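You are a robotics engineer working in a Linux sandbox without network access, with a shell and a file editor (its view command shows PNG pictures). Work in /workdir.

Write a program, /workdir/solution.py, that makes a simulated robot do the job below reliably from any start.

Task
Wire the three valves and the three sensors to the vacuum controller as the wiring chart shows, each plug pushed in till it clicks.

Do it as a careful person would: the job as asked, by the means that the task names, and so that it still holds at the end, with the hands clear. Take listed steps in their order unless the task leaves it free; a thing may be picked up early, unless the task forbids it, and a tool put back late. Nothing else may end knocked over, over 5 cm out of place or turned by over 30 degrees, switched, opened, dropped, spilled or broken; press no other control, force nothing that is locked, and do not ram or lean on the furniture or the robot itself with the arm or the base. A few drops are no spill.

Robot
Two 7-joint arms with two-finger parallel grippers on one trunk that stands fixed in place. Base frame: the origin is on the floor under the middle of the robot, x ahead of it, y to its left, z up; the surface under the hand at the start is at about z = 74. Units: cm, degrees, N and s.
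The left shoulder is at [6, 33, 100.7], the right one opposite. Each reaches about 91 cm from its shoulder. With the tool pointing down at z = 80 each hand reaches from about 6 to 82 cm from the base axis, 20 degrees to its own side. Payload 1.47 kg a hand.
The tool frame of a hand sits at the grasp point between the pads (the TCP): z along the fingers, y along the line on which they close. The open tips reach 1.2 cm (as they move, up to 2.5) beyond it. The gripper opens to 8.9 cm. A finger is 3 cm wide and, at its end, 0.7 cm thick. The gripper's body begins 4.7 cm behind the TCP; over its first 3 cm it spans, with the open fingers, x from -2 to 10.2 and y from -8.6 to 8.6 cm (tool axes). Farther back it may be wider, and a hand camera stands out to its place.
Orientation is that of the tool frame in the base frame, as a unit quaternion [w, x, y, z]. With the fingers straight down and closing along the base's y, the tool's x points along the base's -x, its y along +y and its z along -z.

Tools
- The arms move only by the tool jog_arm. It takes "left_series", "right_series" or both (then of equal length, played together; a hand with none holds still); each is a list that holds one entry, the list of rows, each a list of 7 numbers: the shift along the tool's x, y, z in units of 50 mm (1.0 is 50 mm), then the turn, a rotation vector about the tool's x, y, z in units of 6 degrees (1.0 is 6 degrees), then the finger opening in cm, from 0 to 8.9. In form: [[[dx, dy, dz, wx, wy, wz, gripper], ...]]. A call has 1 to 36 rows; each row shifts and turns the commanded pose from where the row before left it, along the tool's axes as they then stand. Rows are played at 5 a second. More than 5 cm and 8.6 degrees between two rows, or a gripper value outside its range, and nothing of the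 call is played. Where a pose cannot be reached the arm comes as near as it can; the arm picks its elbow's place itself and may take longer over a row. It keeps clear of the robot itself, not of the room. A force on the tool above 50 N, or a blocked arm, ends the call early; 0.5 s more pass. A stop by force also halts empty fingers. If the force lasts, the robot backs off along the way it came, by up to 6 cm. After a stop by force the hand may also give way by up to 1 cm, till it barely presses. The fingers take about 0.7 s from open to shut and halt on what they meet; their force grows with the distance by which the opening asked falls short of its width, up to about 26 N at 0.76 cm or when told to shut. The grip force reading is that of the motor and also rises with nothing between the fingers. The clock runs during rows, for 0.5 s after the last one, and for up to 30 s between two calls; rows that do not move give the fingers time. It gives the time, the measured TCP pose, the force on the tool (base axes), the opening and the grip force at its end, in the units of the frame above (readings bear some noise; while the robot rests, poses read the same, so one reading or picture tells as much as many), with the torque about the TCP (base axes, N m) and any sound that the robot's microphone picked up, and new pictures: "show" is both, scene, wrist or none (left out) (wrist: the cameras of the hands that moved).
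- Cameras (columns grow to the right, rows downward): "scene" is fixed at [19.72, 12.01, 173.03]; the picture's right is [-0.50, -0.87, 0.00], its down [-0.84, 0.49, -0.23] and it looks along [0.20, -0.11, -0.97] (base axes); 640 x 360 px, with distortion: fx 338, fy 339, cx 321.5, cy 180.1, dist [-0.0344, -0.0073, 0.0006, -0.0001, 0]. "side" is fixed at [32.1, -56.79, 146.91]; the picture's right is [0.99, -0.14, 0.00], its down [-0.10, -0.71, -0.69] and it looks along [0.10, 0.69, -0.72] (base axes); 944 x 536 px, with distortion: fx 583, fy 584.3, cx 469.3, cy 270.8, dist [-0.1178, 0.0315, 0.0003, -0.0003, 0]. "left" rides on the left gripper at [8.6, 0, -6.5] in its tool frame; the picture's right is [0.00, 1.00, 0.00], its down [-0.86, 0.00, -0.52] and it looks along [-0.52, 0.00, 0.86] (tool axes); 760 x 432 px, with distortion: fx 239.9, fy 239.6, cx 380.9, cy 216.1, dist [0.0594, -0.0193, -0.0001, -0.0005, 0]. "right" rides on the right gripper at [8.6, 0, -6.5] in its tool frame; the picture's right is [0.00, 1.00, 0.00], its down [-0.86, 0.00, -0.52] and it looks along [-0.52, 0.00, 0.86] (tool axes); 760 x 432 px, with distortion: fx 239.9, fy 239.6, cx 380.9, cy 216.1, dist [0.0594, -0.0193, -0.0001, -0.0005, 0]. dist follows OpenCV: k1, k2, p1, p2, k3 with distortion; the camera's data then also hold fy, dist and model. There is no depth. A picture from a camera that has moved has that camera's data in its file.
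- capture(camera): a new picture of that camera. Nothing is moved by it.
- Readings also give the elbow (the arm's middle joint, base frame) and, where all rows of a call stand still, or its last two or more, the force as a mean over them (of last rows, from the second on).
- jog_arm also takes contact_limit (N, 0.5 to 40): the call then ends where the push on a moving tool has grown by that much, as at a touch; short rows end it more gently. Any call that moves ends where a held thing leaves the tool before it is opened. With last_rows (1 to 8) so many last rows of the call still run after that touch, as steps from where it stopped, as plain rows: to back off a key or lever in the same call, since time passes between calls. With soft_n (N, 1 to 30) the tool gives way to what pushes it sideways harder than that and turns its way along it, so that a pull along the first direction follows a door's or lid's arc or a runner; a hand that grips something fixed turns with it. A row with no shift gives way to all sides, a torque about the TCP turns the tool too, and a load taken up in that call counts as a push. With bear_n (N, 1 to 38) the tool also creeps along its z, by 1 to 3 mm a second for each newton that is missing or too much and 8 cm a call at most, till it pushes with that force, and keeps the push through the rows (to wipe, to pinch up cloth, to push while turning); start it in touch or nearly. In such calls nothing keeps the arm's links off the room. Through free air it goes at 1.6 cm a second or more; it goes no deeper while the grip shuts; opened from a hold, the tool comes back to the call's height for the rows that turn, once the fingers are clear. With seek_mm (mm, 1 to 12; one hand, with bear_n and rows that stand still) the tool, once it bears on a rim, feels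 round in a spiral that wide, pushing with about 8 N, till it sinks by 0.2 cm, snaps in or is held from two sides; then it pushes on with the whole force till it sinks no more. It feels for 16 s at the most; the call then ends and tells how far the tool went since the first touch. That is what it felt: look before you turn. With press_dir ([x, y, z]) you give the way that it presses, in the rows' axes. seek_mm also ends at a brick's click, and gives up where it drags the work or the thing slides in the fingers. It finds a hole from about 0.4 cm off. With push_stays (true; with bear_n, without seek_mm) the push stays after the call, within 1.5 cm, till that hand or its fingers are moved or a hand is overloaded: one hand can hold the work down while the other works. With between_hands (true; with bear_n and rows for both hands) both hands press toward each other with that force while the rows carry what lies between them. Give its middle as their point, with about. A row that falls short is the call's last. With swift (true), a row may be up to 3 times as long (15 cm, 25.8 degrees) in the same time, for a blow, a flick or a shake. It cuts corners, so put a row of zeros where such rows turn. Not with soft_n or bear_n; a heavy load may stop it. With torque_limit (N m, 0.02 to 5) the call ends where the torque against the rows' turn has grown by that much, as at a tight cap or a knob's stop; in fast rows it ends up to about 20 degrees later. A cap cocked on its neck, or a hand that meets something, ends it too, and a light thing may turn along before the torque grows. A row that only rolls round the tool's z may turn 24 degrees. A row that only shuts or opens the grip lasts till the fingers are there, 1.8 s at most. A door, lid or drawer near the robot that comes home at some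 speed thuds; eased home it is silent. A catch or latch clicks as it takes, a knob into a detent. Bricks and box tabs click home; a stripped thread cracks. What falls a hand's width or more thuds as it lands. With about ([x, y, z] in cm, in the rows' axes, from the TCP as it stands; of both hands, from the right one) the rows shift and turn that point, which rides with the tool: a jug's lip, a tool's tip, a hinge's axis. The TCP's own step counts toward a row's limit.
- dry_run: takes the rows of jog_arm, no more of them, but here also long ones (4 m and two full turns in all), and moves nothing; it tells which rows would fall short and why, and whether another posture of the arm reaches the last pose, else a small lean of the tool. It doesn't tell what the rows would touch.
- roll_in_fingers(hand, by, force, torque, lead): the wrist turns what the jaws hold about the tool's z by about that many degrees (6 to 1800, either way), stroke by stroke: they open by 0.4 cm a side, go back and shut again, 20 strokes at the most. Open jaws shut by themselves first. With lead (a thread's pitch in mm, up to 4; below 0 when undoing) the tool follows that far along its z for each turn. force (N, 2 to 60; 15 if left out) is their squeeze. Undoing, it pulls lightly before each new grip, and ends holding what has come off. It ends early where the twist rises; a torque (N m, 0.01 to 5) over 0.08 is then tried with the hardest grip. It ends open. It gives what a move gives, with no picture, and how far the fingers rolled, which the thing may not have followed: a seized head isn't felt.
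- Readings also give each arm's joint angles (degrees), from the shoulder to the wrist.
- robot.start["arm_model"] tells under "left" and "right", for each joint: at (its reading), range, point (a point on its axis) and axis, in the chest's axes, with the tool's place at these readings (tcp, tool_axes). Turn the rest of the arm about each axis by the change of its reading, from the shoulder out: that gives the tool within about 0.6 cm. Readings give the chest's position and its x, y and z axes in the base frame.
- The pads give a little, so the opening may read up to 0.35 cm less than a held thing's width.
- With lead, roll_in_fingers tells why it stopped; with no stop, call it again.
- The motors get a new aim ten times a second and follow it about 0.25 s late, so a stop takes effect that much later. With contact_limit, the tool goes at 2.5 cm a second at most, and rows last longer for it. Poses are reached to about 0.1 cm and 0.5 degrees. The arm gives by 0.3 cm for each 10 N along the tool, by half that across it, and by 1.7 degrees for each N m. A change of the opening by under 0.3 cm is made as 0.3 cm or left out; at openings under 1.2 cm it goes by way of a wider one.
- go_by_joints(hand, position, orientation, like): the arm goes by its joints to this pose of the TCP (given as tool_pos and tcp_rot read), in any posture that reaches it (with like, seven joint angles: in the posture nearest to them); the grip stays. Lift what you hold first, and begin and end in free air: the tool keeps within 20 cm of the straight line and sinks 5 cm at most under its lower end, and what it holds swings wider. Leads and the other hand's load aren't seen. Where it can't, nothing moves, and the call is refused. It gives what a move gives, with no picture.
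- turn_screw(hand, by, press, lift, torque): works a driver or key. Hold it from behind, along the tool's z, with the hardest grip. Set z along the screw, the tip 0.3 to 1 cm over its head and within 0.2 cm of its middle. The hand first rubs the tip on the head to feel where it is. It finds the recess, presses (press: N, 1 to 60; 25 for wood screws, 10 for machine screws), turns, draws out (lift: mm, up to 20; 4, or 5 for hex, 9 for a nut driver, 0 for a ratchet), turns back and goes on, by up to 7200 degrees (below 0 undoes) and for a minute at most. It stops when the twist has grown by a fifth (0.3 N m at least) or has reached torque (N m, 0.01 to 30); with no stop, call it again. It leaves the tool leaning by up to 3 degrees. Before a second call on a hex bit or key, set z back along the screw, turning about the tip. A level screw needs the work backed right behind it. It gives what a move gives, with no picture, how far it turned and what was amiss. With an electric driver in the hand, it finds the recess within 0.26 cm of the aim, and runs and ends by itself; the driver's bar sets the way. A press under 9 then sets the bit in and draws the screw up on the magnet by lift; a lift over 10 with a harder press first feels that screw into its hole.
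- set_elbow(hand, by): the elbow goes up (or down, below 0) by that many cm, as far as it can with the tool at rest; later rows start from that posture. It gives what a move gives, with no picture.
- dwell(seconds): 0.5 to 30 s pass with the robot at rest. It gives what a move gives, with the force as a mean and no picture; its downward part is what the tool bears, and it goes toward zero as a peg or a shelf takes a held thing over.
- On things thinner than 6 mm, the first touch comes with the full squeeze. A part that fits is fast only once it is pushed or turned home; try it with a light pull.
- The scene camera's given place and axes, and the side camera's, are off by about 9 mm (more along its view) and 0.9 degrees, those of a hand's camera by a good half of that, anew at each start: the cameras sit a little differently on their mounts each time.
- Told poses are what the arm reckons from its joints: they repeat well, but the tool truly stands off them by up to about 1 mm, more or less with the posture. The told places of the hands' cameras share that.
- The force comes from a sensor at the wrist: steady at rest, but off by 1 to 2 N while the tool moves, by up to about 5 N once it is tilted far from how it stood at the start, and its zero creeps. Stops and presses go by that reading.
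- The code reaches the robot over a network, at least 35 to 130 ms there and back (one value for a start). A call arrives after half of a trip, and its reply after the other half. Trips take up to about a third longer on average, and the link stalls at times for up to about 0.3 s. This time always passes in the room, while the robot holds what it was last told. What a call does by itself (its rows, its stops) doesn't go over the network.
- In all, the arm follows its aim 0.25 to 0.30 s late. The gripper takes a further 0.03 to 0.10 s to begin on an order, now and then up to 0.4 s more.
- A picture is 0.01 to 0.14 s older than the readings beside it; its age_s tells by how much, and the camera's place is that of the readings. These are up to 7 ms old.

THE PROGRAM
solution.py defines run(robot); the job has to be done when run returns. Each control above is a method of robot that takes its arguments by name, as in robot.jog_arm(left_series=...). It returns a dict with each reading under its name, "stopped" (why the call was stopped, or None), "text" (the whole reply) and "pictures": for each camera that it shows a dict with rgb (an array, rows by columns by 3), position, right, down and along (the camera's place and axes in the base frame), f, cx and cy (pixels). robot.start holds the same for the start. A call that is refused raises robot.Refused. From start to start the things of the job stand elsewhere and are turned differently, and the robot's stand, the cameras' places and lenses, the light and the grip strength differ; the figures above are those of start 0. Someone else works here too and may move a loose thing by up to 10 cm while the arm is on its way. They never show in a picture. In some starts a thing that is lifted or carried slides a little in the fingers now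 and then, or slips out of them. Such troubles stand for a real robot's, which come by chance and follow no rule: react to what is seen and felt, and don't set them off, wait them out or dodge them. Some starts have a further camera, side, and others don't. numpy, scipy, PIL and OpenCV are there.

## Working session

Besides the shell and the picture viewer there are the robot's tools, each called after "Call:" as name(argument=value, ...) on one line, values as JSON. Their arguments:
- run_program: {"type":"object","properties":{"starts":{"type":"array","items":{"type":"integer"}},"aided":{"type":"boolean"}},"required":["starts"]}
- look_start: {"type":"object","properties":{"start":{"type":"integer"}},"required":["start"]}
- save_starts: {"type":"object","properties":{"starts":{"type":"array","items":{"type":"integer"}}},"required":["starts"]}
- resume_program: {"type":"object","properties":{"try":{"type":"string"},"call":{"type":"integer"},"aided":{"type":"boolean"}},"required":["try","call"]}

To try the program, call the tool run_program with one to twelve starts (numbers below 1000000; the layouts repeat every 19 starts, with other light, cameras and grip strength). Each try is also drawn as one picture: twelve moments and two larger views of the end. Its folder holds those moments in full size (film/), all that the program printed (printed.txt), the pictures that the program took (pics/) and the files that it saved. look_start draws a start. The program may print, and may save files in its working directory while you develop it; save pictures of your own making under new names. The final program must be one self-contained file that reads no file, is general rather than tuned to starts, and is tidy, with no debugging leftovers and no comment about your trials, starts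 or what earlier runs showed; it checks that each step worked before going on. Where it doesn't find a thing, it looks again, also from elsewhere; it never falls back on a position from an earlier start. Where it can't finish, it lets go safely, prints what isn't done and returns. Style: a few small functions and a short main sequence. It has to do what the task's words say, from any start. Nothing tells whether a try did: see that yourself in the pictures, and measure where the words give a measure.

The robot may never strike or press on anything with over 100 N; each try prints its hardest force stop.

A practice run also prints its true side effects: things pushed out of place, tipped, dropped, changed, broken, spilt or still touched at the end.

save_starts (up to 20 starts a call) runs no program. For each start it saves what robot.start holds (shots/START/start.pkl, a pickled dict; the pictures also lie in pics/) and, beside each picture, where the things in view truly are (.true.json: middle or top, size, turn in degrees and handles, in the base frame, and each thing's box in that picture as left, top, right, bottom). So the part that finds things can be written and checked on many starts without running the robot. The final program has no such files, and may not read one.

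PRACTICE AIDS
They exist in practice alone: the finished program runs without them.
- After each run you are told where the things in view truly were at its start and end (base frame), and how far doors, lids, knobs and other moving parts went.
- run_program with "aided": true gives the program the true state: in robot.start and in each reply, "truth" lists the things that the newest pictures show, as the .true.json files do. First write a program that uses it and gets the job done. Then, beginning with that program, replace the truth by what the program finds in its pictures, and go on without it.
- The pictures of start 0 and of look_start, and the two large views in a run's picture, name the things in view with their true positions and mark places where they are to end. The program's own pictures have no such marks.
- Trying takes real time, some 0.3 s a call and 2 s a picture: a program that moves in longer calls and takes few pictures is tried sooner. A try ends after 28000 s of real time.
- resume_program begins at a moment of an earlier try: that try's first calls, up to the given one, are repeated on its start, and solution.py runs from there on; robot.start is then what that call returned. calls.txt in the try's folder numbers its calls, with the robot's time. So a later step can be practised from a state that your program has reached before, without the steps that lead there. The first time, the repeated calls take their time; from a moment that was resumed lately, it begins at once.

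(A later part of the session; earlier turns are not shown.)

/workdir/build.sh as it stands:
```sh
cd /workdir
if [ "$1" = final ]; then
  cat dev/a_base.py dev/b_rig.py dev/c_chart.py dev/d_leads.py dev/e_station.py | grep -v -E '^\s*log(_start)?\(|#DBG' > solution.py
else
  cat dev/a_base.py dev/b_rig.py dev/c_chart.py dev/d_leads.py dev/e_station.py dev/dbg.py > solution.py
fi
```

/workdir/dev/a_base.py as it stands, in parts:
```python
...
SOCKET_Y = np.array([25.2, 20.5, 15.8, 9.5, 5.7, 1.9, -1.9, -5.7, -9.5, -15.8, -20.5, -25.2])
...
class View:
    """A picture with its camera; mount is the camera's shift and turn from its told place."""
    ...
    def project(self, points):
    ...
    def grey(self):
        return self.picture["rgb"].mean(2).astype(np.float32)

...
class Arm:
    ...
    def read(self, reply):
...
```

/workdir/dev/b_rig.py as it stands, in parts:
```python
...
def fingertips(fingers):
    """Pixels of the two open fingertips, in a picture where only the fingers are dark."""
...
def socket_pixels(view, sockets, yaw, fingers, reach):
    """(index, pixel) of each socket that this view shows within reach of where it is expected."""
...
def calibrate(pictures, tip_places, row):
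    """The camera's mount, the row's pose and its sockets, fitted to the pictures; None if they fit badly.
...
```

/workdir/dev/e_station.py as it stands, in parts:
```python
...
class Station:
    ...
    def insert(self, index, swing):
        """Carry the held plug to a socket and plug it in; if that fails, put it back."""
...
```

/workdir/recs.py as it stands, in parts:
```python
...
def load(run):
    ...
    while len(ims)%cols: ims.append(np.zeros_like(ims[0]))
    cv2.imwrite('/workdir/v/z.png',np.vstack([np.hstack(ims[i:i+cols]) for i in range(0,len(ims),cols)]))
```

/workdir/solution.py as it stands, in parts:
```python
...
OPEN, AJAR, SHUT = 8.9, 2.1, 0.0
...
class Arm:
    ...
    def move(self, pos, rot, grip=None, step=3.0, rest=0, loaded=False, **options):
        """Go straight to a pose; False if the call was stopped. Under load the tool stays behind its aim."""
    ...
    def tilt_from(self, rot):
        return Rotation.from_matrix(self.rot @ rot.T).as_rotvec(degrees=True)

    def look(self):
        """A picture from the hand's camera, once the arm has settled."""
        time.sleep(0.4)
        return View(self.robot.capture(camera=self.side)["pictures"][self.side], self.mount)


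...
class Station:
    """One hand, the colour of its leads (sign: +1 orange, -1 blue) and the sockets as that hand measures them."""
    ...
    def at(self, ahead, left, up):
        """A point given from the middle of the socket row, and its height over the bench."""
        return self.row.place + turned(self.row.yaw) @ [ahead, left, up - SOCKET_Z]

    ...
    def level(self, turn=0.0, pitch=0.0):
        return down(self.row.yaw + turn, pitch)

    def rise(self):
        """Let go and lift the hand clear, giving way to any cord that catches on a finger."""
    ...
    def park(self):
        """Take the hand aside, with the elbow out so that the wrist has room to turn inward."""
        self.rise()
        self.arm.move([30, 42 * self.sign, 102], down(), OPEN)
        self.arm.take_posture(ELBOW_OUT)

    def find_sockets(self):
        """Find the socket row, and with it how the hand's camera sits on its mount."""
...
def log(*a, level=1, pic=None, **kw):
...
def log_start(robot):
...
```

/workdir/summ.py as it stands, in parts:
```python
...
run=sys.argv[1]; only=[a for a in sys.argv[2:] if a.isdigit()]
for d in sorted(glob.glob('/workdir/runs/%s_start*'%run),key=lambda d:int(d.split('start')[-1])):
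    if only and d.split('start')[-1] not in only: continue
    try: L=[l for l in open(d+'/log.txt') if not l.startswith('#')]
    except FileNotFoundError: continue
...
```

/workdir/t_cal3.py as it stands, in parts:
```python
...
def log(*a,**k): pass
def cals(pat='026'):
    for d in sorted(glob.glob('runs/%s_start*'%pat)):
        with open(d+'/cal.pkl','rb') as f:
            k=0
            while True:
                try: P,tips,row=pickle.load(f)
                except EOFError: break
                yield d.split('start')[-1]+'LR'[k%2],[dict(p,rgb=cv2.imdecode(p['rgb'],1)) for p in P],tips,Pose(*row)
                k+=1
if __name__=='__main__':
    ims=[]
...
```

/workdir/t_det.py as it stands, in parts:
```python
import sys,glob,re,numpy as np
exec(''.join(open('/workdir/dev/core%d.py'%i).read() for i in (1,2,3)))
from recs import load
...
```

```bash
cd /workdir; cat > t_cal6.py <<'E'
exec(open('t_cal3.py').read().split("if __name__")[0])
for name,P,tips,row in cals():
    fingers=np.max([View(p,np.zeros(6)).grey() for p in P],0); t=fingertips(fingers)
    mount,r,S=calibrate(P,tips,row)
    c=np.array([round((r.place[0]-48.2)/5)*5+48.2,round((r.place[1]-1)/5)*5+1,77.55]); T=c+np.outer(SOCKET_Y,Y)
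    seen=[socket_pixels(View(p,mount),S,r.yaw,fingers,0.3) for p in P]
    err=lambda q:np.concatenate([View(p,q).project(T[i])-px for p,f in zip(P,seen) for i,px in f])
    q=least_squares(err,mount,loss='soft_l1').x
    print(name,'mount',mount,'true',q,'rms %.2f'%err(q).std(),'tips off',(t-View(P[-1],q).project(tips)).ravel())
E
python3 t_cal6.py; python3 - <<'E'
exec(open('/workdir/t_cal3.py').read().split("if __name__")[0].replace("'dev/","'/workdir/dev/").replace("'runs/","'/workdir/runs/"))
ims=[P[k]['rgb'][:,:,::-1] for n,P,t,r in cals() if n in('41L','39L') for k in (0,4)]
cv2.imwrite('/workdir/v/z.png',np.vstack([np.hstack(ims[:2]),np.hstack(ims[2:])]))
E
```

```text
14L mount [ 0.11 -0.17 -0.15  0.09 -0.41  0.43] true [ 0.12 -0.14 -0.13  0.17 -0.47  0.48] rms 1.04 tips off [ 0.28  0.14 -0.48  0.58]
14R mount [ 0.56  0.31 -0.17 -0.51  0.18 -0.42] true [ 0.53  0.39 -0.17 -0.41  0.24 -0.41] rms 0.97 tips off [-0.29  1.69 -0.35  1.14]
23L mount [-0.21 -0.61 -1.43  0.09 -0.06  0.53] true [-0.27 -0.53 -1.38  0.19  0.01  0.46] rms 0.33 tips off [-0.32  1.11 -1.33  0.55]
23R mount [-0.11 -0.4   1.02  0.28  0.55  0.4 ] true [-0.1  -0.33  1.03  0.39  0.55  0.46] rms 0.28 tips off [0.62 0.89 0.25 1.41]
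38L mount [ 0.13 -0.59  0.66 -0.43 -0.23  0.42] true [ 0.12 -0.58  0.69 -0.46 -0.15  0.39] rms 0.86 tips off [ 0.46  0.22 -0.02  0.51]
38R mount [ 0.15 -0.14  0.38 -0.97  0.37  0.03] true [ 0.19 -0.18  0.34 -0.94  0.37 -0.03] rms 0.88 tips off [ 0.49 -0.71  1.44 -1.13]
39L mount [-0.55  0.03  0.71  0.16  0.1   0.11] true [-0.57  0.03  0.71  0.13  0.14  0.08] rms 0.32 tips off [-0.41 -0.04 -0.14  0.16]
39R mount [ 0.09  0.01  0.18 -0.13  0.16  0.59] true [ 0.07  0.15  0.19 -0.07  0.14  0.68] rms 0.38 tips off [-0.51  2.88 -0.79  3.44]
40L mount [ 0.11  0.26 -0.32 -0.24  0.33  0.32] true [ 0.16  0.25 -0.28 -0.18  0.34  0.42] rms 0.32 tips off [ 1.51 -0.88  0.74 -0.3 ]
40R mount [-0.18 -0.17  0.54  0.08 -0.    0.6 ] true [-0.08 -0.12  0.51  0.03 -0.06  0.61] rms 0.33 tips off [1.89 1.51 2.71 1.63]
41L mount [-0.4   0.29  0.36 -0.54  0.46 -0.36] true [-0.18  0.32  0.54  0.06  0.43 -0.33] rms 0.73 tips off [ 8.02 -2.62  2.7  -2.78]
41R mount [ 0.13  0.12  0.69  0.19  0.01 -0.22] true [ 0.09  0.22  0.67  0.19 -0.03 -0.26] rms 0.46 tips off [-1.44  2.85 -0.86  2.48]
42L mount [-0.5  -0.27 -1.13 -0.45 -0.12  0.28] true [-0.51 -0.19 -1.07 -0.26 -0.19  0.35] rms 0.39 tips off [-0.21  0.25 -1.33  1.01]
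42R mount [-0.37  0.49  0.28 -0.44 -0.14 -0.42] true [-0.31  0.57  0.23 -0.47 -0.16 -0.41] rms 0.32 tips off [0.84 2.11 2.06 2.47]
43L mount [ 0.2   0.09 -0.24 -0.24  0.1  -0.33] true [ 0.2   0.12 -0.23 -0.26  0.14 -0.34] rms 0.21 tips off [0.13 0.89 0.1  0.81]
43R mount [-0.14 -0.06  0.7   0.17 -0.23 -0.07] true [-0.08  0.03  0.66  0.32 -0.07 -0.32] rms 0.62 tips off [2.36 2.45 3.38 1.31]
```

View /workdir/v/z.png

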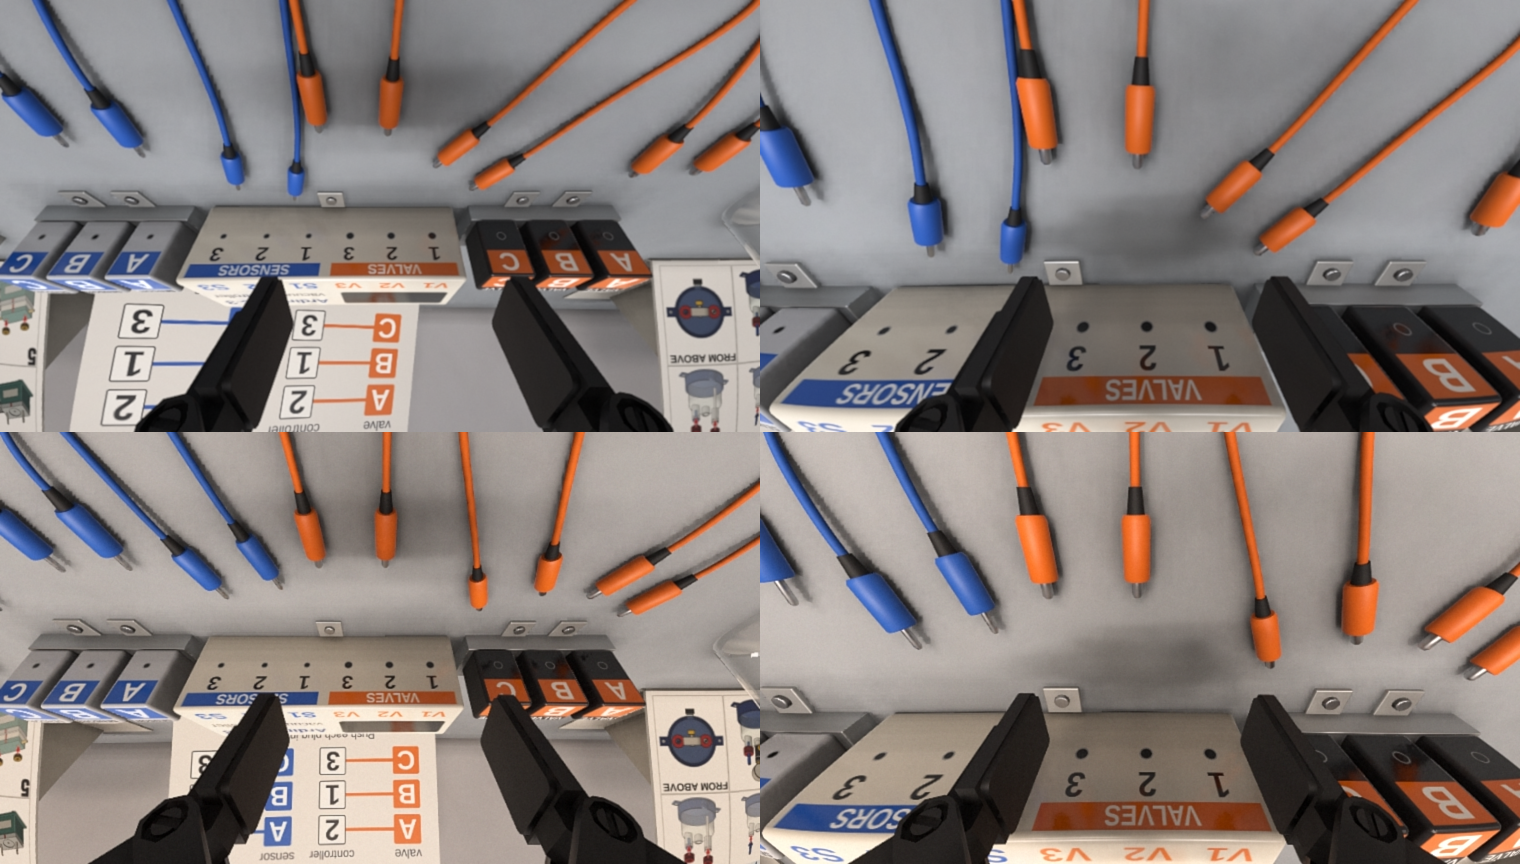

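Call:
save_starts(starts=[41])

```text
shots/41: start.pkl, pics/000_scene.true.json, pics/000_right.true.json, pics/000_left.true.json, pics/000_side.true.json
```

```bash
cd /workdir; python3 - <<'E'
import pickle,glob
for f in sorted(glob.glob('/workdir/shots/*/start.pkl'),key=lambda f:int(f.split('/')[-2])):
    d=pickle.load(open(f,'rb')); p=d['pictures']['left']; print(f.split('/')[-2],d['left_gripper_width'],d['right_gripper_width'],p['f'],p['cx'],p['dist'][0],d['left_tool_pos'],d['right_tool_pos'])
E
```

```text
0 8.87 8.87 239.9 380.9 0.0594 [38.25, 26.02, 111.93] [44.56, -12.63, 105.25]
1 8.89 8.89 239.9 380.9 0.0594 [40.73, 22.02, 103.77] [44.02, -14.34, 106.32]
2 8.88 8.88 239.9 380.9 0.0594 [37.98, 9.48, 109.75] [42.68, -17.93, 107.42]
3 8.89 8.89 239.9 380.9 0.0594 [43.2, 16.51, 105.75] [43.87, -14.87, 102.01]
4 8.87 8.87 239.9 380.9 0.0594 [37.42, 11.43, 107.6] [38.24, -26.06, 107.49]
5 8.88 8.88 239.9 380.9 0.0594 [42.38, 18.56, 102.06] [42.0, -19.47, 103.43]
6 8.88 8.88 239.9 380.9 0.0594 [41.3, 20.93, 106.14] [37.37, -11.68, 107.87]
7 8.87 8.87 239.9 380.9 0.0594 [37.45, 27.05, 111.03] [38.85, -4.81, 105.0]
8 8.87 8.87 239.9 380.9 0.0594 [44.2, 13.75, 101.38] [44.89, -29.9, 103.59]
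9 8.88 8.88 239.9 380.9 0.0594 [44.36, 13.17, 104.89] [39.8, -23.52, 109.36]
10 8.88 8.88 239.9 380.9 0.0594 [33.55, 20.23, 111.82] [39.02, -3.15, 107.18]
11 8.88 8.88 239.9 380.9 0.0594 [35.02, 17.45, 110.09] [37.63, -10.81, 108.45]
12 8.88 8.88 239.9 380.9 0.0594 [40.51, 22.51, 103.57] [35.55, -16.55, 111.19]
13 8.88 8.88 239.9 380.9 0.0594 [45.84, 34.08, 102.18] [38.14, -8.89, 108.68]
14 8.89 8.89 239.9 380.9 0.0594 [36.28, 14.75, 111.13] [42.16, -19.12, 107.88]
15 8.88 8.88 239.9 380.9 0.0594 [37.91, 9.81, 110.82] [36.48, -28.43, 111.12]
16 8.88 8.88 239.9 380.9 0.0594 [44.29, 13.44, 102.32] [45.58, -24.13, 101.15]
17 8.87 8.87 239.9 380.9 0.0594 [45.25, 24.14, 106.59] [41.82, -19.8, 102.63]
18 8.88 8.88 239.9 380.9 0.0594 [40.14, 23.02, 106.71] [45.01, -10.6, 101.69]
41 8.89 8.89 239.9 380.9 0.0594 [41.31, 20.8, 102.64] [44.39, -12.97, 103.28]
```

```bash
cd /workdir; sh build.sh; cat >> solution.py <<'E'

_calibrate = calibrate
def calibrate(pictures, tips, row):
    with open('cal.pkl', 'ab') as f:
        pickle.dump(([dict(p, rgb=cv2.imencode('.png', p['rgb'])[1]) for p in pictures], tips, tuple(row)), f)
    return _calibrate(pictures, tips, row)

def run(robot):
    log_start(robot)
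    S = Station(robot, "left", 1), Station(robot, "right", -1)
    for s in S: s.park()
    for s in S:
        s.find_sockets(); a = s.arm; log('width', a.width)
        for ahead, left in ((-5, 31), (-23, 36)):
            a.move(s.at(ahead, left * s.sign, 16), s.level(), SHUT)
            a.move(s.at(ahead, left * s.sign, 3.6), s.level(), step=0.5, contact_limit=4)
            z = a.force
            a.move(s.at(ahead, left * s.sign, 1.5), s.level(), step=0.1, contact_limit=3)
            log('touch', a.pos, a.force - z, a.tilt_from(s.level()))
            a.look(); log('shut', pic='shut')
            s.rise()
        s.park()
E
```

```text
(no output)
```

Call:
run_program(starts=[41,22], aided=true)

```text
start 41: the program ran to its end; ended at 147 s after 62 calls; force stops 0; side effects: none; picture: runs/029_start41/film.png
truly, at the start (base frame, cm): orange lead middle [38.0, 3.6, 74.3]; orange plug middle [47.2, 6.1, 74.6], turned 91.0 degrees; orange plug middle [47.3, 1.5, 74.6], turned 91.0 degrees; orange lead middle [42.3, 12.2, 74.3]; orange plug middle [50.0, 17.7, 74.6], turned 112.0 degrees; orange plug middle [51.7, 13.4, 74.6], turned 112.0 degrees; orange lead middle [43.4, 29.7, 74.3]; orange plug middle [52.6, 27.4, 74.6], turned 62.0 degrees; orange plug middle [50.5, 23.4, 74.6], turned 62.0 degrees; blue lead middle [40.5, -6.7, 74.3]; blue plug middle [49.2, -2.3, 74.6], turned 103.0 degrees; blue plug middle [50.3, -6.8, 74.6], turned 103.0 degrees; blue lead middle [38.3, -14.0, 74.3]; blue plug middle [47.6, -11.4, 74.6], turned 92.0 degrees; blue plug middle [47.8, -16.0, 74.6], turned 92.0 degrees; blue lead middle [42.5, -28.3, 74.3]
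truly, at the end (base frame, cm): orange lead middle [38.0, 3.6, 74.3]; orange plug middle [47.2, 6.1, 74.6], turned 91.0 degrees; orange plug middle [47.3, 1.5, 74.6], turned 91.0 degrees; orange lead middle [42.3, 12.2, 74.3]; orange plug middle [50.0, 17.7, 74.6], turned 112.0 degrees; orange plug middle [51.7, 13.4, 74.6], turned 112.0 degrees; orange lead middle [43.4, 29.7, 74.3]; orange plug middle [52.6, 27.4, 74.6], turned 62.0 degrees; orange plug middle [50.5, 23.4, 74.6], turned 62.0 degrees; blue lead middle [40.5, -6.7, 74.3]; blue plug middle [49.2, -2.3, 74.6], turned 103.0 degrees; blue plug middle [50.3, -6.8, 74.6], turned 103.0 degrees; blue lead middle [38.3, -14.0, 74.3]; blue plug middle [47.6, -11.4, 74.6], turned 92.0 degrees; blue plug middle [47.8, -16.0, 74.6], turned 92.0 degrees; blue lead middle [42.5, -28.3, 74.3]

start 22: the program ran to its end; ended at 152 s after 62 calls; force stops 0; side effects: none; picture: runs/029_start22/film.png
truly, at the start (base frame, cm): orange lead middle [38.0, 3.6, 74.3]; orange plug middle [47.2, 6.1, 74.6], turned 91.0 degrees; orange plug middle [47.3, 1.5, 74.6], turned 91.0 degrees; orange lead middle [42.3, 12.2, 74.3]; orange plug middle [50.0, 17.7, 74.6], turned 112.0 degrees; orange plug middle [51.7, 13.4, 74.6], turned 112.0 degrees; orange lead middle [43.4, 29.7, 74.3]; orange plug middle [52.6, 27.5, 74.6], turned 62.0 degrees; orange plug middle [50.5, 23.4, 74.6], turned 62.0 degrees; blue lead middle [40.5, -6.7, 74.3]; blue plug middle [49.2, -2.3, 74.6], turned 103.0 degrees; blue plug middle [50.3, -6.8, 74.6], turned 103.0 degrees; blue lead middle [38.3, -14.0, 74.3]; blue plug middle [47.6, -11.4, 74.6], turned 92.0 degrees; blue plug middle [47.8, -16.0, 74.6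], turned 92.0 degrees; blue lead middle [42.5, -28.3, 74.3]
truly, at the end (base frame, cm): orange lead middle [38.0, 3.6, 74.3]; orange plug middle [47.2, 6.1, 74.6], turned 91.0 degrees; orange plug middle [47.3, 1.5, 74.6], turned 91.0 degrees; orange lead middle [42.3, 12.2, 74.3]; orange plug middle [50.0, 17.7, 74.6], turned 112.0 degrees; orange plug middle [51.7, 13.4, 74.6], turned 112.0 degrees; orange lead middle [43.4, 29.7, 74.3]; orange plug middle [52.6, 27.5, 74.6], turned 62.0 degrees; orange plug middle [50.5, 23.4, 74.6], turned 62.0 degrees; blue lead middle [40.5, -6.7, 74.3]; blue plug middle [49.2, -2.3, 74.6], turned 103.0 degrees; blue plug middle [50.3, -6.8, 74.6], turned 103.0 degrees; blue lead middle [38.3, -14.0, 74.3]; blue plug middle [47.6, -11.4, 74.6], turned 92.0 degrees; blue plug middle [47.8, -16.0, 74.6], turned 92.0 degrees; blue lead middle [42.5, -28.3, 74.3]
```

```bash
cd /workdir; grep -H -E "cal|width|touch" runs/028_start*/log.txt | grep -v "#" | sed 's/runs\///; s/\/log.txt//; s/  */ /g'; sed -i "s/def cals(pat='026')/def cals(pat=sys.argv[1] if sys.argv[1:] else '026')/" t_cal3.py; python3 t_cal6.py 028
```

```text
grep: runs/028_start*/log.txt: No such file or directory
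```

```bash
cd /workdir; grep -H -E "cal|width|touch" runs/029_start*/log.txt | grep -v "#" | sed 's/runs\///; s/\/log.txt//; s/  */ /g'; python3 t_cal6.py 029; python3 - <<'E'
import sys; sys.path.insert(0,'/workdir')
from recs import *
ims=[]
for run in ('029_start41','029_start22'):
    R=load(run)
    ims.append(np.hstack([cv2.resize(np.ascontiguousarray(R[k]['pic']['rgb'][170:432,250:520,::-1]),None,fx=1.7,fy=1.7,interpolation=cv2.INTER_CUBIC) for k in range(4)]))
cv2.imwrite('/workdir/v/z.png',np.vstack(ims))
E
```

```text
029_start22: 18 cal [-0.1 0.27 0.43 0.3 -0.01 0.28 58.15 1. 77.51 -0.08] (12 7 6 6 7) 0.18 0.12
029_start22: 19 width 8.88
029_start22: 22 touch [52.99 31.2 78.77] [ 0.1 -0.1 -0.1] [ 2.06 -0. 1.34]
029_start22: 28 touch [35.19 37.03 76.45] [0.1 0.1 0.1] [0.11 0.34 0.31]
029_start22: 46 cal [ 0.29 -0.13 0.18 -0.36 -0.43 1.05 58.2 0.86 77.55 -0.1 ] (12 6 4 5 7) 0.14 0.09
029_start22: 47 width 8.88
029_start22: 50 touch [ 52.98 -29.88 77.76] [-0.2 -0.1 0.3] [-1.03 0. -0.59]
029_start22: 56 touch [ 35.17 -35.05 76.44] [-0.2 -0.3 0. ] [ 0.23 -0.23 -0.13]
029_start41: 18 cal [-0.34 0.38 0.37 -0.45 0.56 -0.36 58.24 0.88 77.87 0.08] (12 7 6 6 7) 0.29 0.11
029_start41: 19 width 8.89
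029_start41: 22 touch [52.97 31.37 77.89] [0.2 0.1 0.1] [1.83 0. 0.96]
029_start41: 28 touch [35.23 36.87 76.49] [-0.1 0. -0.2] [-0. 0.11 0.15]
029_start41: 46 cal [ 0.1 0.08 0.67 -0.1 0.04 -0.32 58.14 1.01 77.53 0.07] (12 7 6 6 7) 0.18 0.10
029_start41: 47 width 8.89
029_start41: 50 touch [ 53.1 -29.68 77.71] [-0.3 -0.2 0.6] [-0.92 -0. -0.65]
029_start41: 56 touch [ 35.23 -35.01 76.42] [-0.1 -0.1 0.1] [ 0. 0. -0.07]
22L mount [-0.1   0.27  0.43  0.3  -0.01  0.28] true [-0.11  0.32  0.43  0.28  0.03  0.22] rms 0.24 tips off [-0.17  1.45  0.08  1.19]
22R mount [ 0.29 -0.13  0.18 -0.36 -0.43  1.05] true [ 0.38 -0.1   0.17 -0.27 -0.35  1.01] rms 0.24 tips off [2.52 0.44 2.73 0.7 ]
41L mount [-0.34  0.38  0.37 -0.45  0.56 -0.36] true [-0.19  0.32  0.56  0.06  0.52 -0.32] rms 0.57 tips off [ 6.37 -4.88  0.72 -4.49]
41R mount [ 0.1   0.08  0.67 -0.1   0.04 -0.32] true [ 0.09  0.14  0.69 -0.07  0.01 -0.27] rms 0.22 tips off [-0.11  1.17 -0.48  1.44]
```

View /workdir/v/z.png

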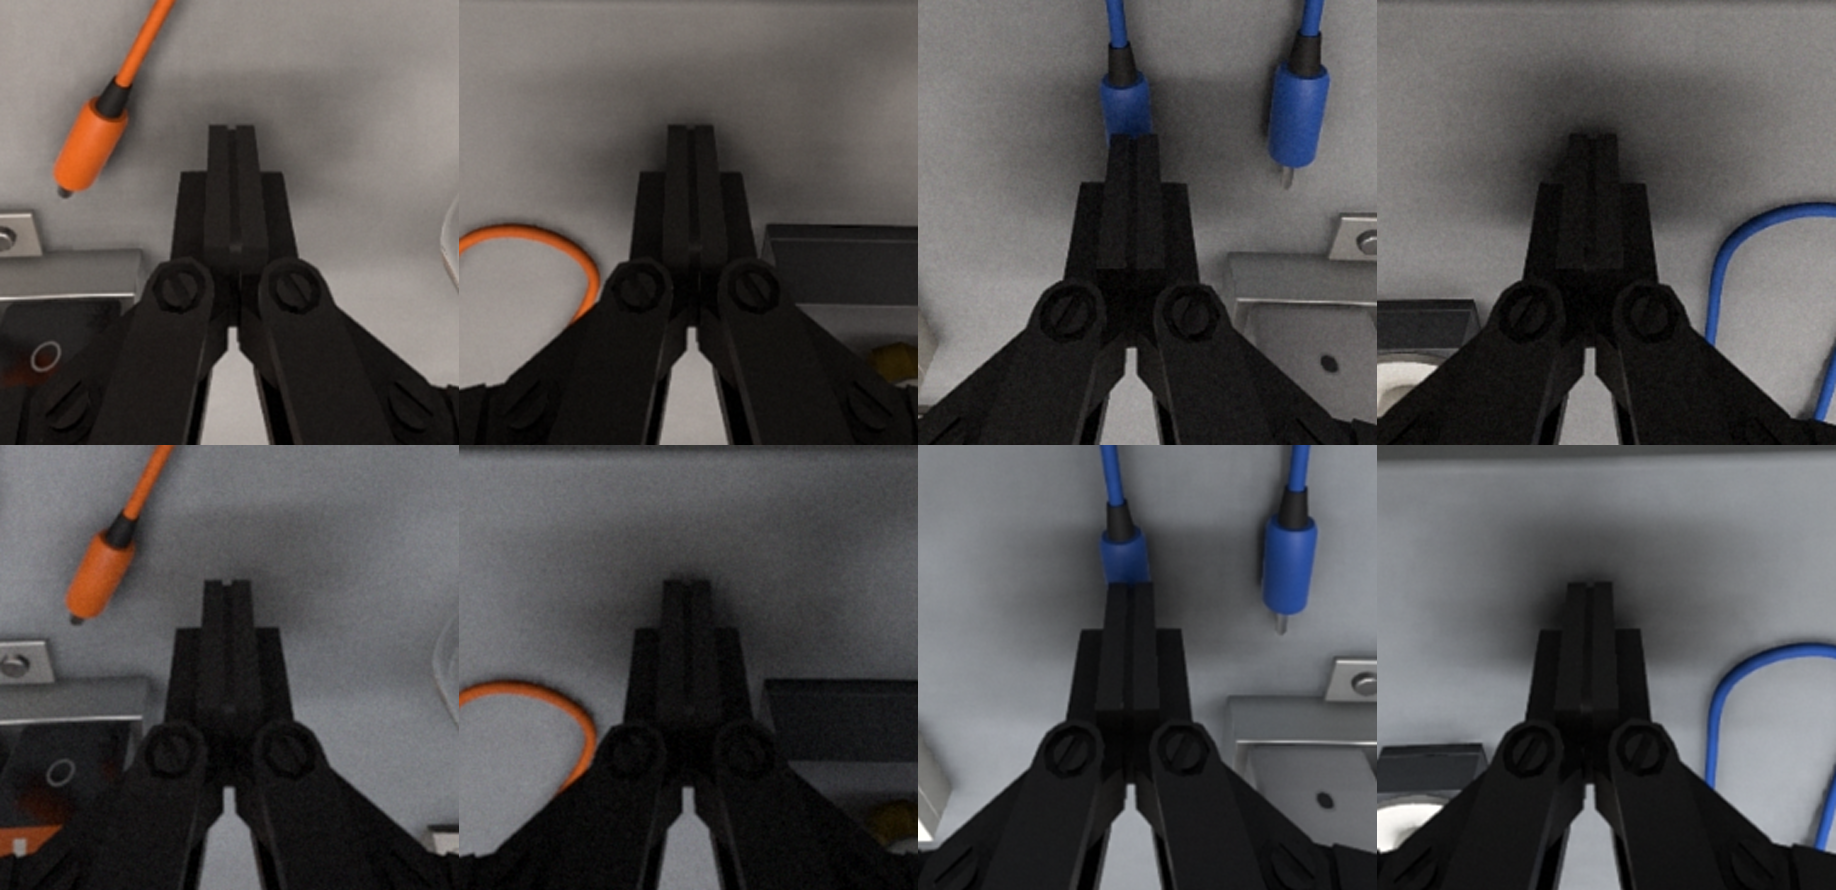

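```bash
cd /workdir; wc -l dev/*.py; cat build.sh; cat dev/a_base.py dev/b_rig.py
```

```text
  177 dev/a_base.py
   91 dev/b_rig.py
   61 dev/c_chart.py
   53 dev/chart.py
  119 dev/core1.py
   71 dev/core2.py
  118 dev/core3.py
  270 dev/core4.py
  150 dev/d_leads.py
   51 dev/dbg.py
   14 dev/e1.py
   26 dev/e2.py
   36 dev/e3.py
   24 dev/e4.py
   14 dev/e5.py
   18 dev/e6.py
   25 dev/e7.py
  466 dev/e_station.py
   25 dev/inject.py
   45 dev/lib0.py
 1854 total
cd /workdir
if [ "$1" = final ]; then
  cat dev/a_base.py dev/b_rig.py dev/c_chart.py dev/d_leads.py dev/e_station.py | grep -v -E '^\s*log(_start)?\(|#DBG' > solution.py
else
  cat dev/a_base.py dev/b_rig.py dev/c_chart.py dev/d_leads.py dev/e_station.py dev/dbg.py > solution.py
fi
"""Wires the valves and sensors to the vacuum controller as the chart shows.

The left hand does the orange leads, the right hand the blue ones. Lengths are in cm, angles in degrees.
"""
import time
from collections import namedtuple
from contextlib import suppress
from itertools import combinations, permutations, product

import cv2
import numpy as np
from scipy import ndimage as ndi
from scipy.optimize import least_squares, minimize
from scipy.spatial.transform import Rotation

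X, Y, Z = np.eye(3)
BENCH_Z = 74.0

# The socket row from left to right: valves A B C, controller V1 V2 V3 S1 S2 S3, sensors A B C.
SOCKET_Y = np.array([25.2, 20.5, 15.8, 9.5, 5.7, 1.9, -1.9, -5.7, -9.5, -15.8, -20.5, -25.2])
SOCKET_Z = 3.55

# A plug: radius and half length of its body, and from its middle to where the cord begins; a cord's length.
PLUG_R, PLUG_HALF, TAIL, CORD = 0.65, 1.3, 2.5, 28.6

# The gripper: openings, an open fingertip in the tool frame, and heights of the TCP over the bench.
OPEN, AJAR, SHUT = 8.9, 2.1, 0.0
FINGERTIP = np.array([1.5, 4.87, 1.13])
GRASP_Z, CARRY_Z, CLEAR_Z = 2.65, 10.0, 22.0

Pose = namedtuple("Pose", "place yaw")
Plug = namedtuple("Plug", "place yaw cord")
Step = namedtuple("Step", "plug partner socket swing cost taken landing cord")
Way = namedtuple("Way", "cost goal pivot spin offset")
Shift = namedtuple("Shift", "cost goal grip height lift move spin")


class Stuck(Exception):
    """A part of the job cannot be done."""


# ---------------------------------------------------------------- geometry, cameras and arms

def turned(yaw):
    return Rotation.from_euler("z", yaw, degrees=True).as_matrix()


def down(yaw=0.0, pitch=0.0):
    """The tool's orientation with the fingers down."""
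    return Rotation.from_euler("ZY", [yaw, pitch], degrees=True).as_matrix() @ np.diag([-1.0, 1.0, -1.0])


def heading(yaw):
    return np.stack([np.cos(np.radians(yaw)), np.sin(np.radians(yaw)), np.zeros_like(yaw, float)], -1)


def yaw_of(way):
    return np.degrees(np.arctan2(way[1], way[0]))


def wrapped(angle):
    return (angle + 180) % 360 - 180


def slid(pose, by):
    return Pose(pose.place + by * heading(pose.yaw), pose.yaw)


def sheet(origin, right, below, width, height, scale):
    """A flat grid of points round the origin, scale of them to the cm."""
    u = np.arange(-round(width * scale / 2), round(width * scale / 2) + 1) / scale
    v = np.arange(-round(height * scale / 2), round(height * scale / 2) + 1) / scale
    return origin + u[None, :, None] * right + v[:, None, None] * below


def patch(u0, u1, v0, v1):
    """Points that fill a level rectangle, u along a pose's heading and v across it."""
    u, v = np.meshgrid(np.linspace(u0, u1, 2 + int((u1 - u0) * 6)), np.linspace(v0, v1, 2 + int((v1 - v0) * 6)))
    return np.stack([u.ravel(), v.ravel(), 0 * u.ravel()], -1)


class View:
    """A picture with its camera; mount is the camera's shift and turn from its told place."""

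    def __init__(self, picture, mount):
        self.picture = picture
        told = np.array([picture["right"], picture["down"], picture["along"]], float).T
        self.axes = told @ Rotation.from_rotvec(mount[3:], degrees=True).as_matrix()
        self.place = np.array(picture["position"], float) + told @ mount[:3]

    def project(self, points):
        p = self.picture
        c = (np.asarray(points, float) - self.place) @ self.axes
        x, y = np.moveaxis(c[..., :2] / np.maximum(c[..., 2:], 1e-3), -1, 0)
        k1, k2, p1, p2, k3 = p["dist"]
        r = np.minimum(x * x + y * y, 4.0)
        u = x * k + 2 * p1 * x * y + p2 * (r + 2 * x * x)
        v = y * k + 2 * p2 * x * y + p1 * (r + 2 * y * y)
        return np.stack([p["f"] * u + p["cx"], p["fy"] * v + p["cy"]], -1)

    def sample(self, image, points, outside=0.0):
        """The image's values where the points appear."""
        return ndi.map_coordinates(image, np.moveaxis(self.project(points)[..., ::-1], -1, 0), order=1, cval=outside)

    def mean(self, image, pose, points):
        return self.sample(image, pose.place[..., None, :] + points @ turned(pose.yaw).T).mean(-1)

    def grey(self):
        return self.picture["rgb"].mean(2).astype(np.float32)

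    def balanced(self):
        rgb = self.picture["rgb"].astype(np.float32)
        return rgb / np.median(rgb[::4, ::4].reshape(-1, 3), 0)

    def tint(self):
        """Above zero where the picture is orange, below where it is blue."""
        rgb = self.balanced()
        return (rgb[..., 0] - rgb[..., 2]) / (rgb[..., 0] + rgb[..., 2] + 0.2)

    def colour(self, sign):
        return np.clip((sign * self.tint() - 0.08) / 0.3, 0, 1)

    def coloured(self):
        return np.clip((abs(self.tint()) - 0.12) / 0.2, 0, 1)

    def black(self):
        rgb = self.balanced()
        return np.clip((0.75 - rgb.max(2) / cv2.GaussianBlur(np.clip(rgb.mean(2), 0.3, 1.3), (0, 0), 15)) / 0.4, 0, 1)


class Arm:
    """One arm: pos and rot are the measured pose, aim and aim_rot the commanded one that new rows add to."""

    def __init__(self, robot, side):
        self.robot, self.side, self.mount, self.grip = robot, side, np.zeros(6), OPEN
        self.read(robot.start)

    def read(self, reply):
        self.aim = self.pos = np.array(reply[self.side + "_tool_pos"], float)
        self.aim_rot = self.rot = Rotation.from_quat(np.roll(reply[self.side + "_tcp_rot"], -1)).as_matrix()
        self.force = np.array(reply[self.side + "_force"], float)
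        self.width = reply[self.side + "_gripper_width"]
        self.elbow = reply[self.side + "_elbow"]  #DBG
        heard = "".join(line for line in reply["text"].splitlines() if line.startswith("heard"))
        self.clicked = "snap" in heard or "click" in heard

    def move(self, pos, rot, grip=None, step=3.0, rest=0, loaded=False, **options):
        """Go straight to a pose; False if the call was stopped. Under load the tool stays behind its aim."""
        pos, self.grip = np.array(pos, float), self.grip if grip is None else grip
        shift, turn = pos - self.aim, Rotation.from_matrix(self.aim_rot.T @ rot).as_rotvec(degrees=True)
        n = int(min(36 - rest, np.ceil(max(np.linalg.norm(shift) / step, np.linalg.norm(turn) / 7, 1))))
        axes = [self.aim_rot @ Rotation.from_rotvec(turn * i / n, degrees=True).as_matrix() for i in range(n)]
        rows = [[*(shift @ a / n / 5).tolist(), *(turn / n / 6).tolist(), self.grip] for a in axes]
        rows += [[0.0] * 6 + [self.grip]] * rest
        reply = self.robot.jog_arm(**{self.side + "_series": [rows]}, **options)
        self.read(reply)
        if loaded and not reply["stopped"]:
            self.aim, self.aim_rot = pos, rot
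        return not reply["stopped"]

    def set_grip(self, grip):
        self.move(self.aim, self.aim_rot, grip, rest=2)

    def take_posture(self, joints):
        """Keep the tool's pose but bring the joints near these angles, if the arm can."""
        quat = np.roll(Rotation.from_matrix(self.rot).as_quat(), 1).tolist()
        with suppress(self.robot.Refused):
            self.read(self.robot.go_by_joints(hand=self.side, position=self.pos.tolist(), orientation=quat, like=joints))

    def tilt_from(self, rot):
        return Rotation.from_matrix(self.rot @ rot.T).as_rotvec(degrees=True)

    def look(self):
        """A picture from the hand's camera, once the arm has settled."""
        time.sleep(0.4)
        return View(self.robot.capture(camera=self.side)["pictures"][self.side], self.mount)


# ---------------------------------------------------------------- the socket row

def label_pattern(scale):
    y, z = sheet(np.array([0, 1.8]), np.array([-1, 0]), np.array([0, -1]), 56, 3.6, scale).transpose(2, 0, 1)
    bars = (abs(y) > 0.45) & (abs(y) < 11.3) & (z > 2.7)
    tags = (abs(abs(y)[..., None] - SOCKET_Y[:3]).min(-1) < 1.65) & (z > 1.45)
    return ((bars | tags) * np.sign(y)).astype(np.float32)


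def spot_row(view):
    """The rough pose of the socket row, from the pattern of its coloured labels; None if it is not seen."""
    tint, pattern, best, row = view.tint(), label_pattern(4), 0.5, None
    for yaw in range(-12, 13, 3):
        for x in np.arange(35, 80, 0.4):
            points = sheet(np.array([x, 0, BENCH_Z + SOCKET_Z + 1.8]), -turned(yaw) @ Y, -Z, 110, 4.6, 4)
            _, score, _, (u, v) = cv2.minMaxLoc(cv2.matchTemplate(view.sample(tint, points), pattern, cv2.TM_CCORR_NORMED))
            if score > best:
                best, row = score, Pose(points[v + len(pattern) // 2, u + pattern.shape[1] // 2] - 1.8 * Z, yaw)
    log('spot', best, row)
    return row


def peak(score):
    """The highest value of a map and its place (column, row) from the map's middle, between pixels."""
    v, u = np.unravel_index(score[1:-1, 1:-1].argmax(), score[1:-1, 1:-1].shape)
    around = score[v:v + 3, u:u + 3]
    fine = [np.clip((c - a) / max(2 * (2 * b - a - c), 1e-9), -0.5, 0.5) for a, b, c in (around[1], around[:, 1])]
    return around[1, 1], np.array([u + 1, v + 1]) + fine - (np.array(score.shape[::-1]) - 1) / 2


def fingertips(fingers):
    """Pixels of the two open fingertips, in a picture where only the fingers are dark."""
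    tips = []
    for left in (215, 440):
        part = cv2.resize(fingers[230:320, left:left + 110], None, fx=4, fy=4, interpolation=cv2.INTER_CUBIC)
        dark = part < np.percentile(part, [5, 70]) @ [0.7, 0.3]
        labels, _ = ndi.label(dark)
        rows, columns = np.nonzero(labels == np.bincount(labels[dark]).argmax())
        top = np.sort(rows)[100] - 3
        tips.append([left + (columns[rows < top + 28].mean() - 1.5) / 4, 230 + (top - 2) / 4])
    return np.array(tips)


def socket_pattern(index, scale):
    """A valve's socket is a bright ring, the others are dark holes."""
    r = np.linalg.norm(sheet(np.zeros(3), X, Y, 1.3, 1.3, scale), axis=-1)
    ring, hole = np.exp(-((r - 0.36) / 0.09) ** 2), -1 / (1 + np.exp((r - (0.35 if index < 6 else 0.25)) / 0.04))
    return (ring if index < 3 else hole).astype(np.float32)


def socket_pixels(view, sockets, yaw, fingers, reach):
    """(index, pixel) of each socket that this view shows within reach of where it is expected."""
    grey, found, across = view.grey(), [], -turned(yaw) @ Y
    for index, socket in enumerate(sockets):
        sight = socket - view.place
        if sight @ heading(yaw) < 0.5 * np.linalg.norm(sight):
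            continue
        points = sheet(socket, across, -Z, 1.3 + 2 * reach, 1.3 + 2 * reach, 20)
        score, (u, v) = peak(cv2.matchTemplate(view.sample(grey, points), socket_pattern(index, 20), cv2.TM_CCOEFF_NORMED))
        centre = socket + (u * across - v * Z) / 20
        free = view.sample(fingers, sheet(centre, across, -Z, 1.3, 1.3, 5)).min() > 0.5 * np.median(fingers)
        if free and score > (0.45 if index < 3 else 0.75):
            found.append((index, view.project(centre)))
    return found


def calibrate(pictures, tip_places, row):
    """The camera's mount, the row's pose and its sockets, fitted to the pictures; None if they fit badly.

    tip_places are where the fingertips were for the last picture.
    """
    fingers = np.max([View(picture, np.zeros(6)).grey() for picture in pictures], 0)
    tips = fingertips(fingers)

    def sockets(q):
        return q[6:9] + np.outer(SOCKET_Y + q[10:], turned(q[9]) @ Y)

    def errors(q, seen):
        views = [View(picture, q[:6]) for picture in pictures]
        pixels = [view.project(sockets(q)[index]) - pixel for view, found in zip(views, seen) for index, pixel in found]
        return np.concatenate([q[:3] / 5, q[3:6], q[10:] / 0.3, *3 * (views[-1].project(tip_places) - tips), *pixels])

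    q = np.r_[np.zeros(6), row.place, row.yaw, np.zeros(12)]
    for reach in (0.9, 0.5, 0.3):
        seen = [socket_pixels(View(picture, q[:6]), sockets(q), q[9], fingers, reach) for picture in pictures]
        q = least_squares(errors, q, args=(seen,), loss="soft_l1").x
    log('cal', q[:10], [len(x) for x in seen], errors(q, seen)[22:].std(), np.median(abs(errors(q, seen)[18:])))
    if sum(map(len, seen)) >= 14 and np.median(abs(errors(q, seen)[18:])) < 0.6:
        return q[:6], Pose(q[6:9], q[9]), sockets(q)
```

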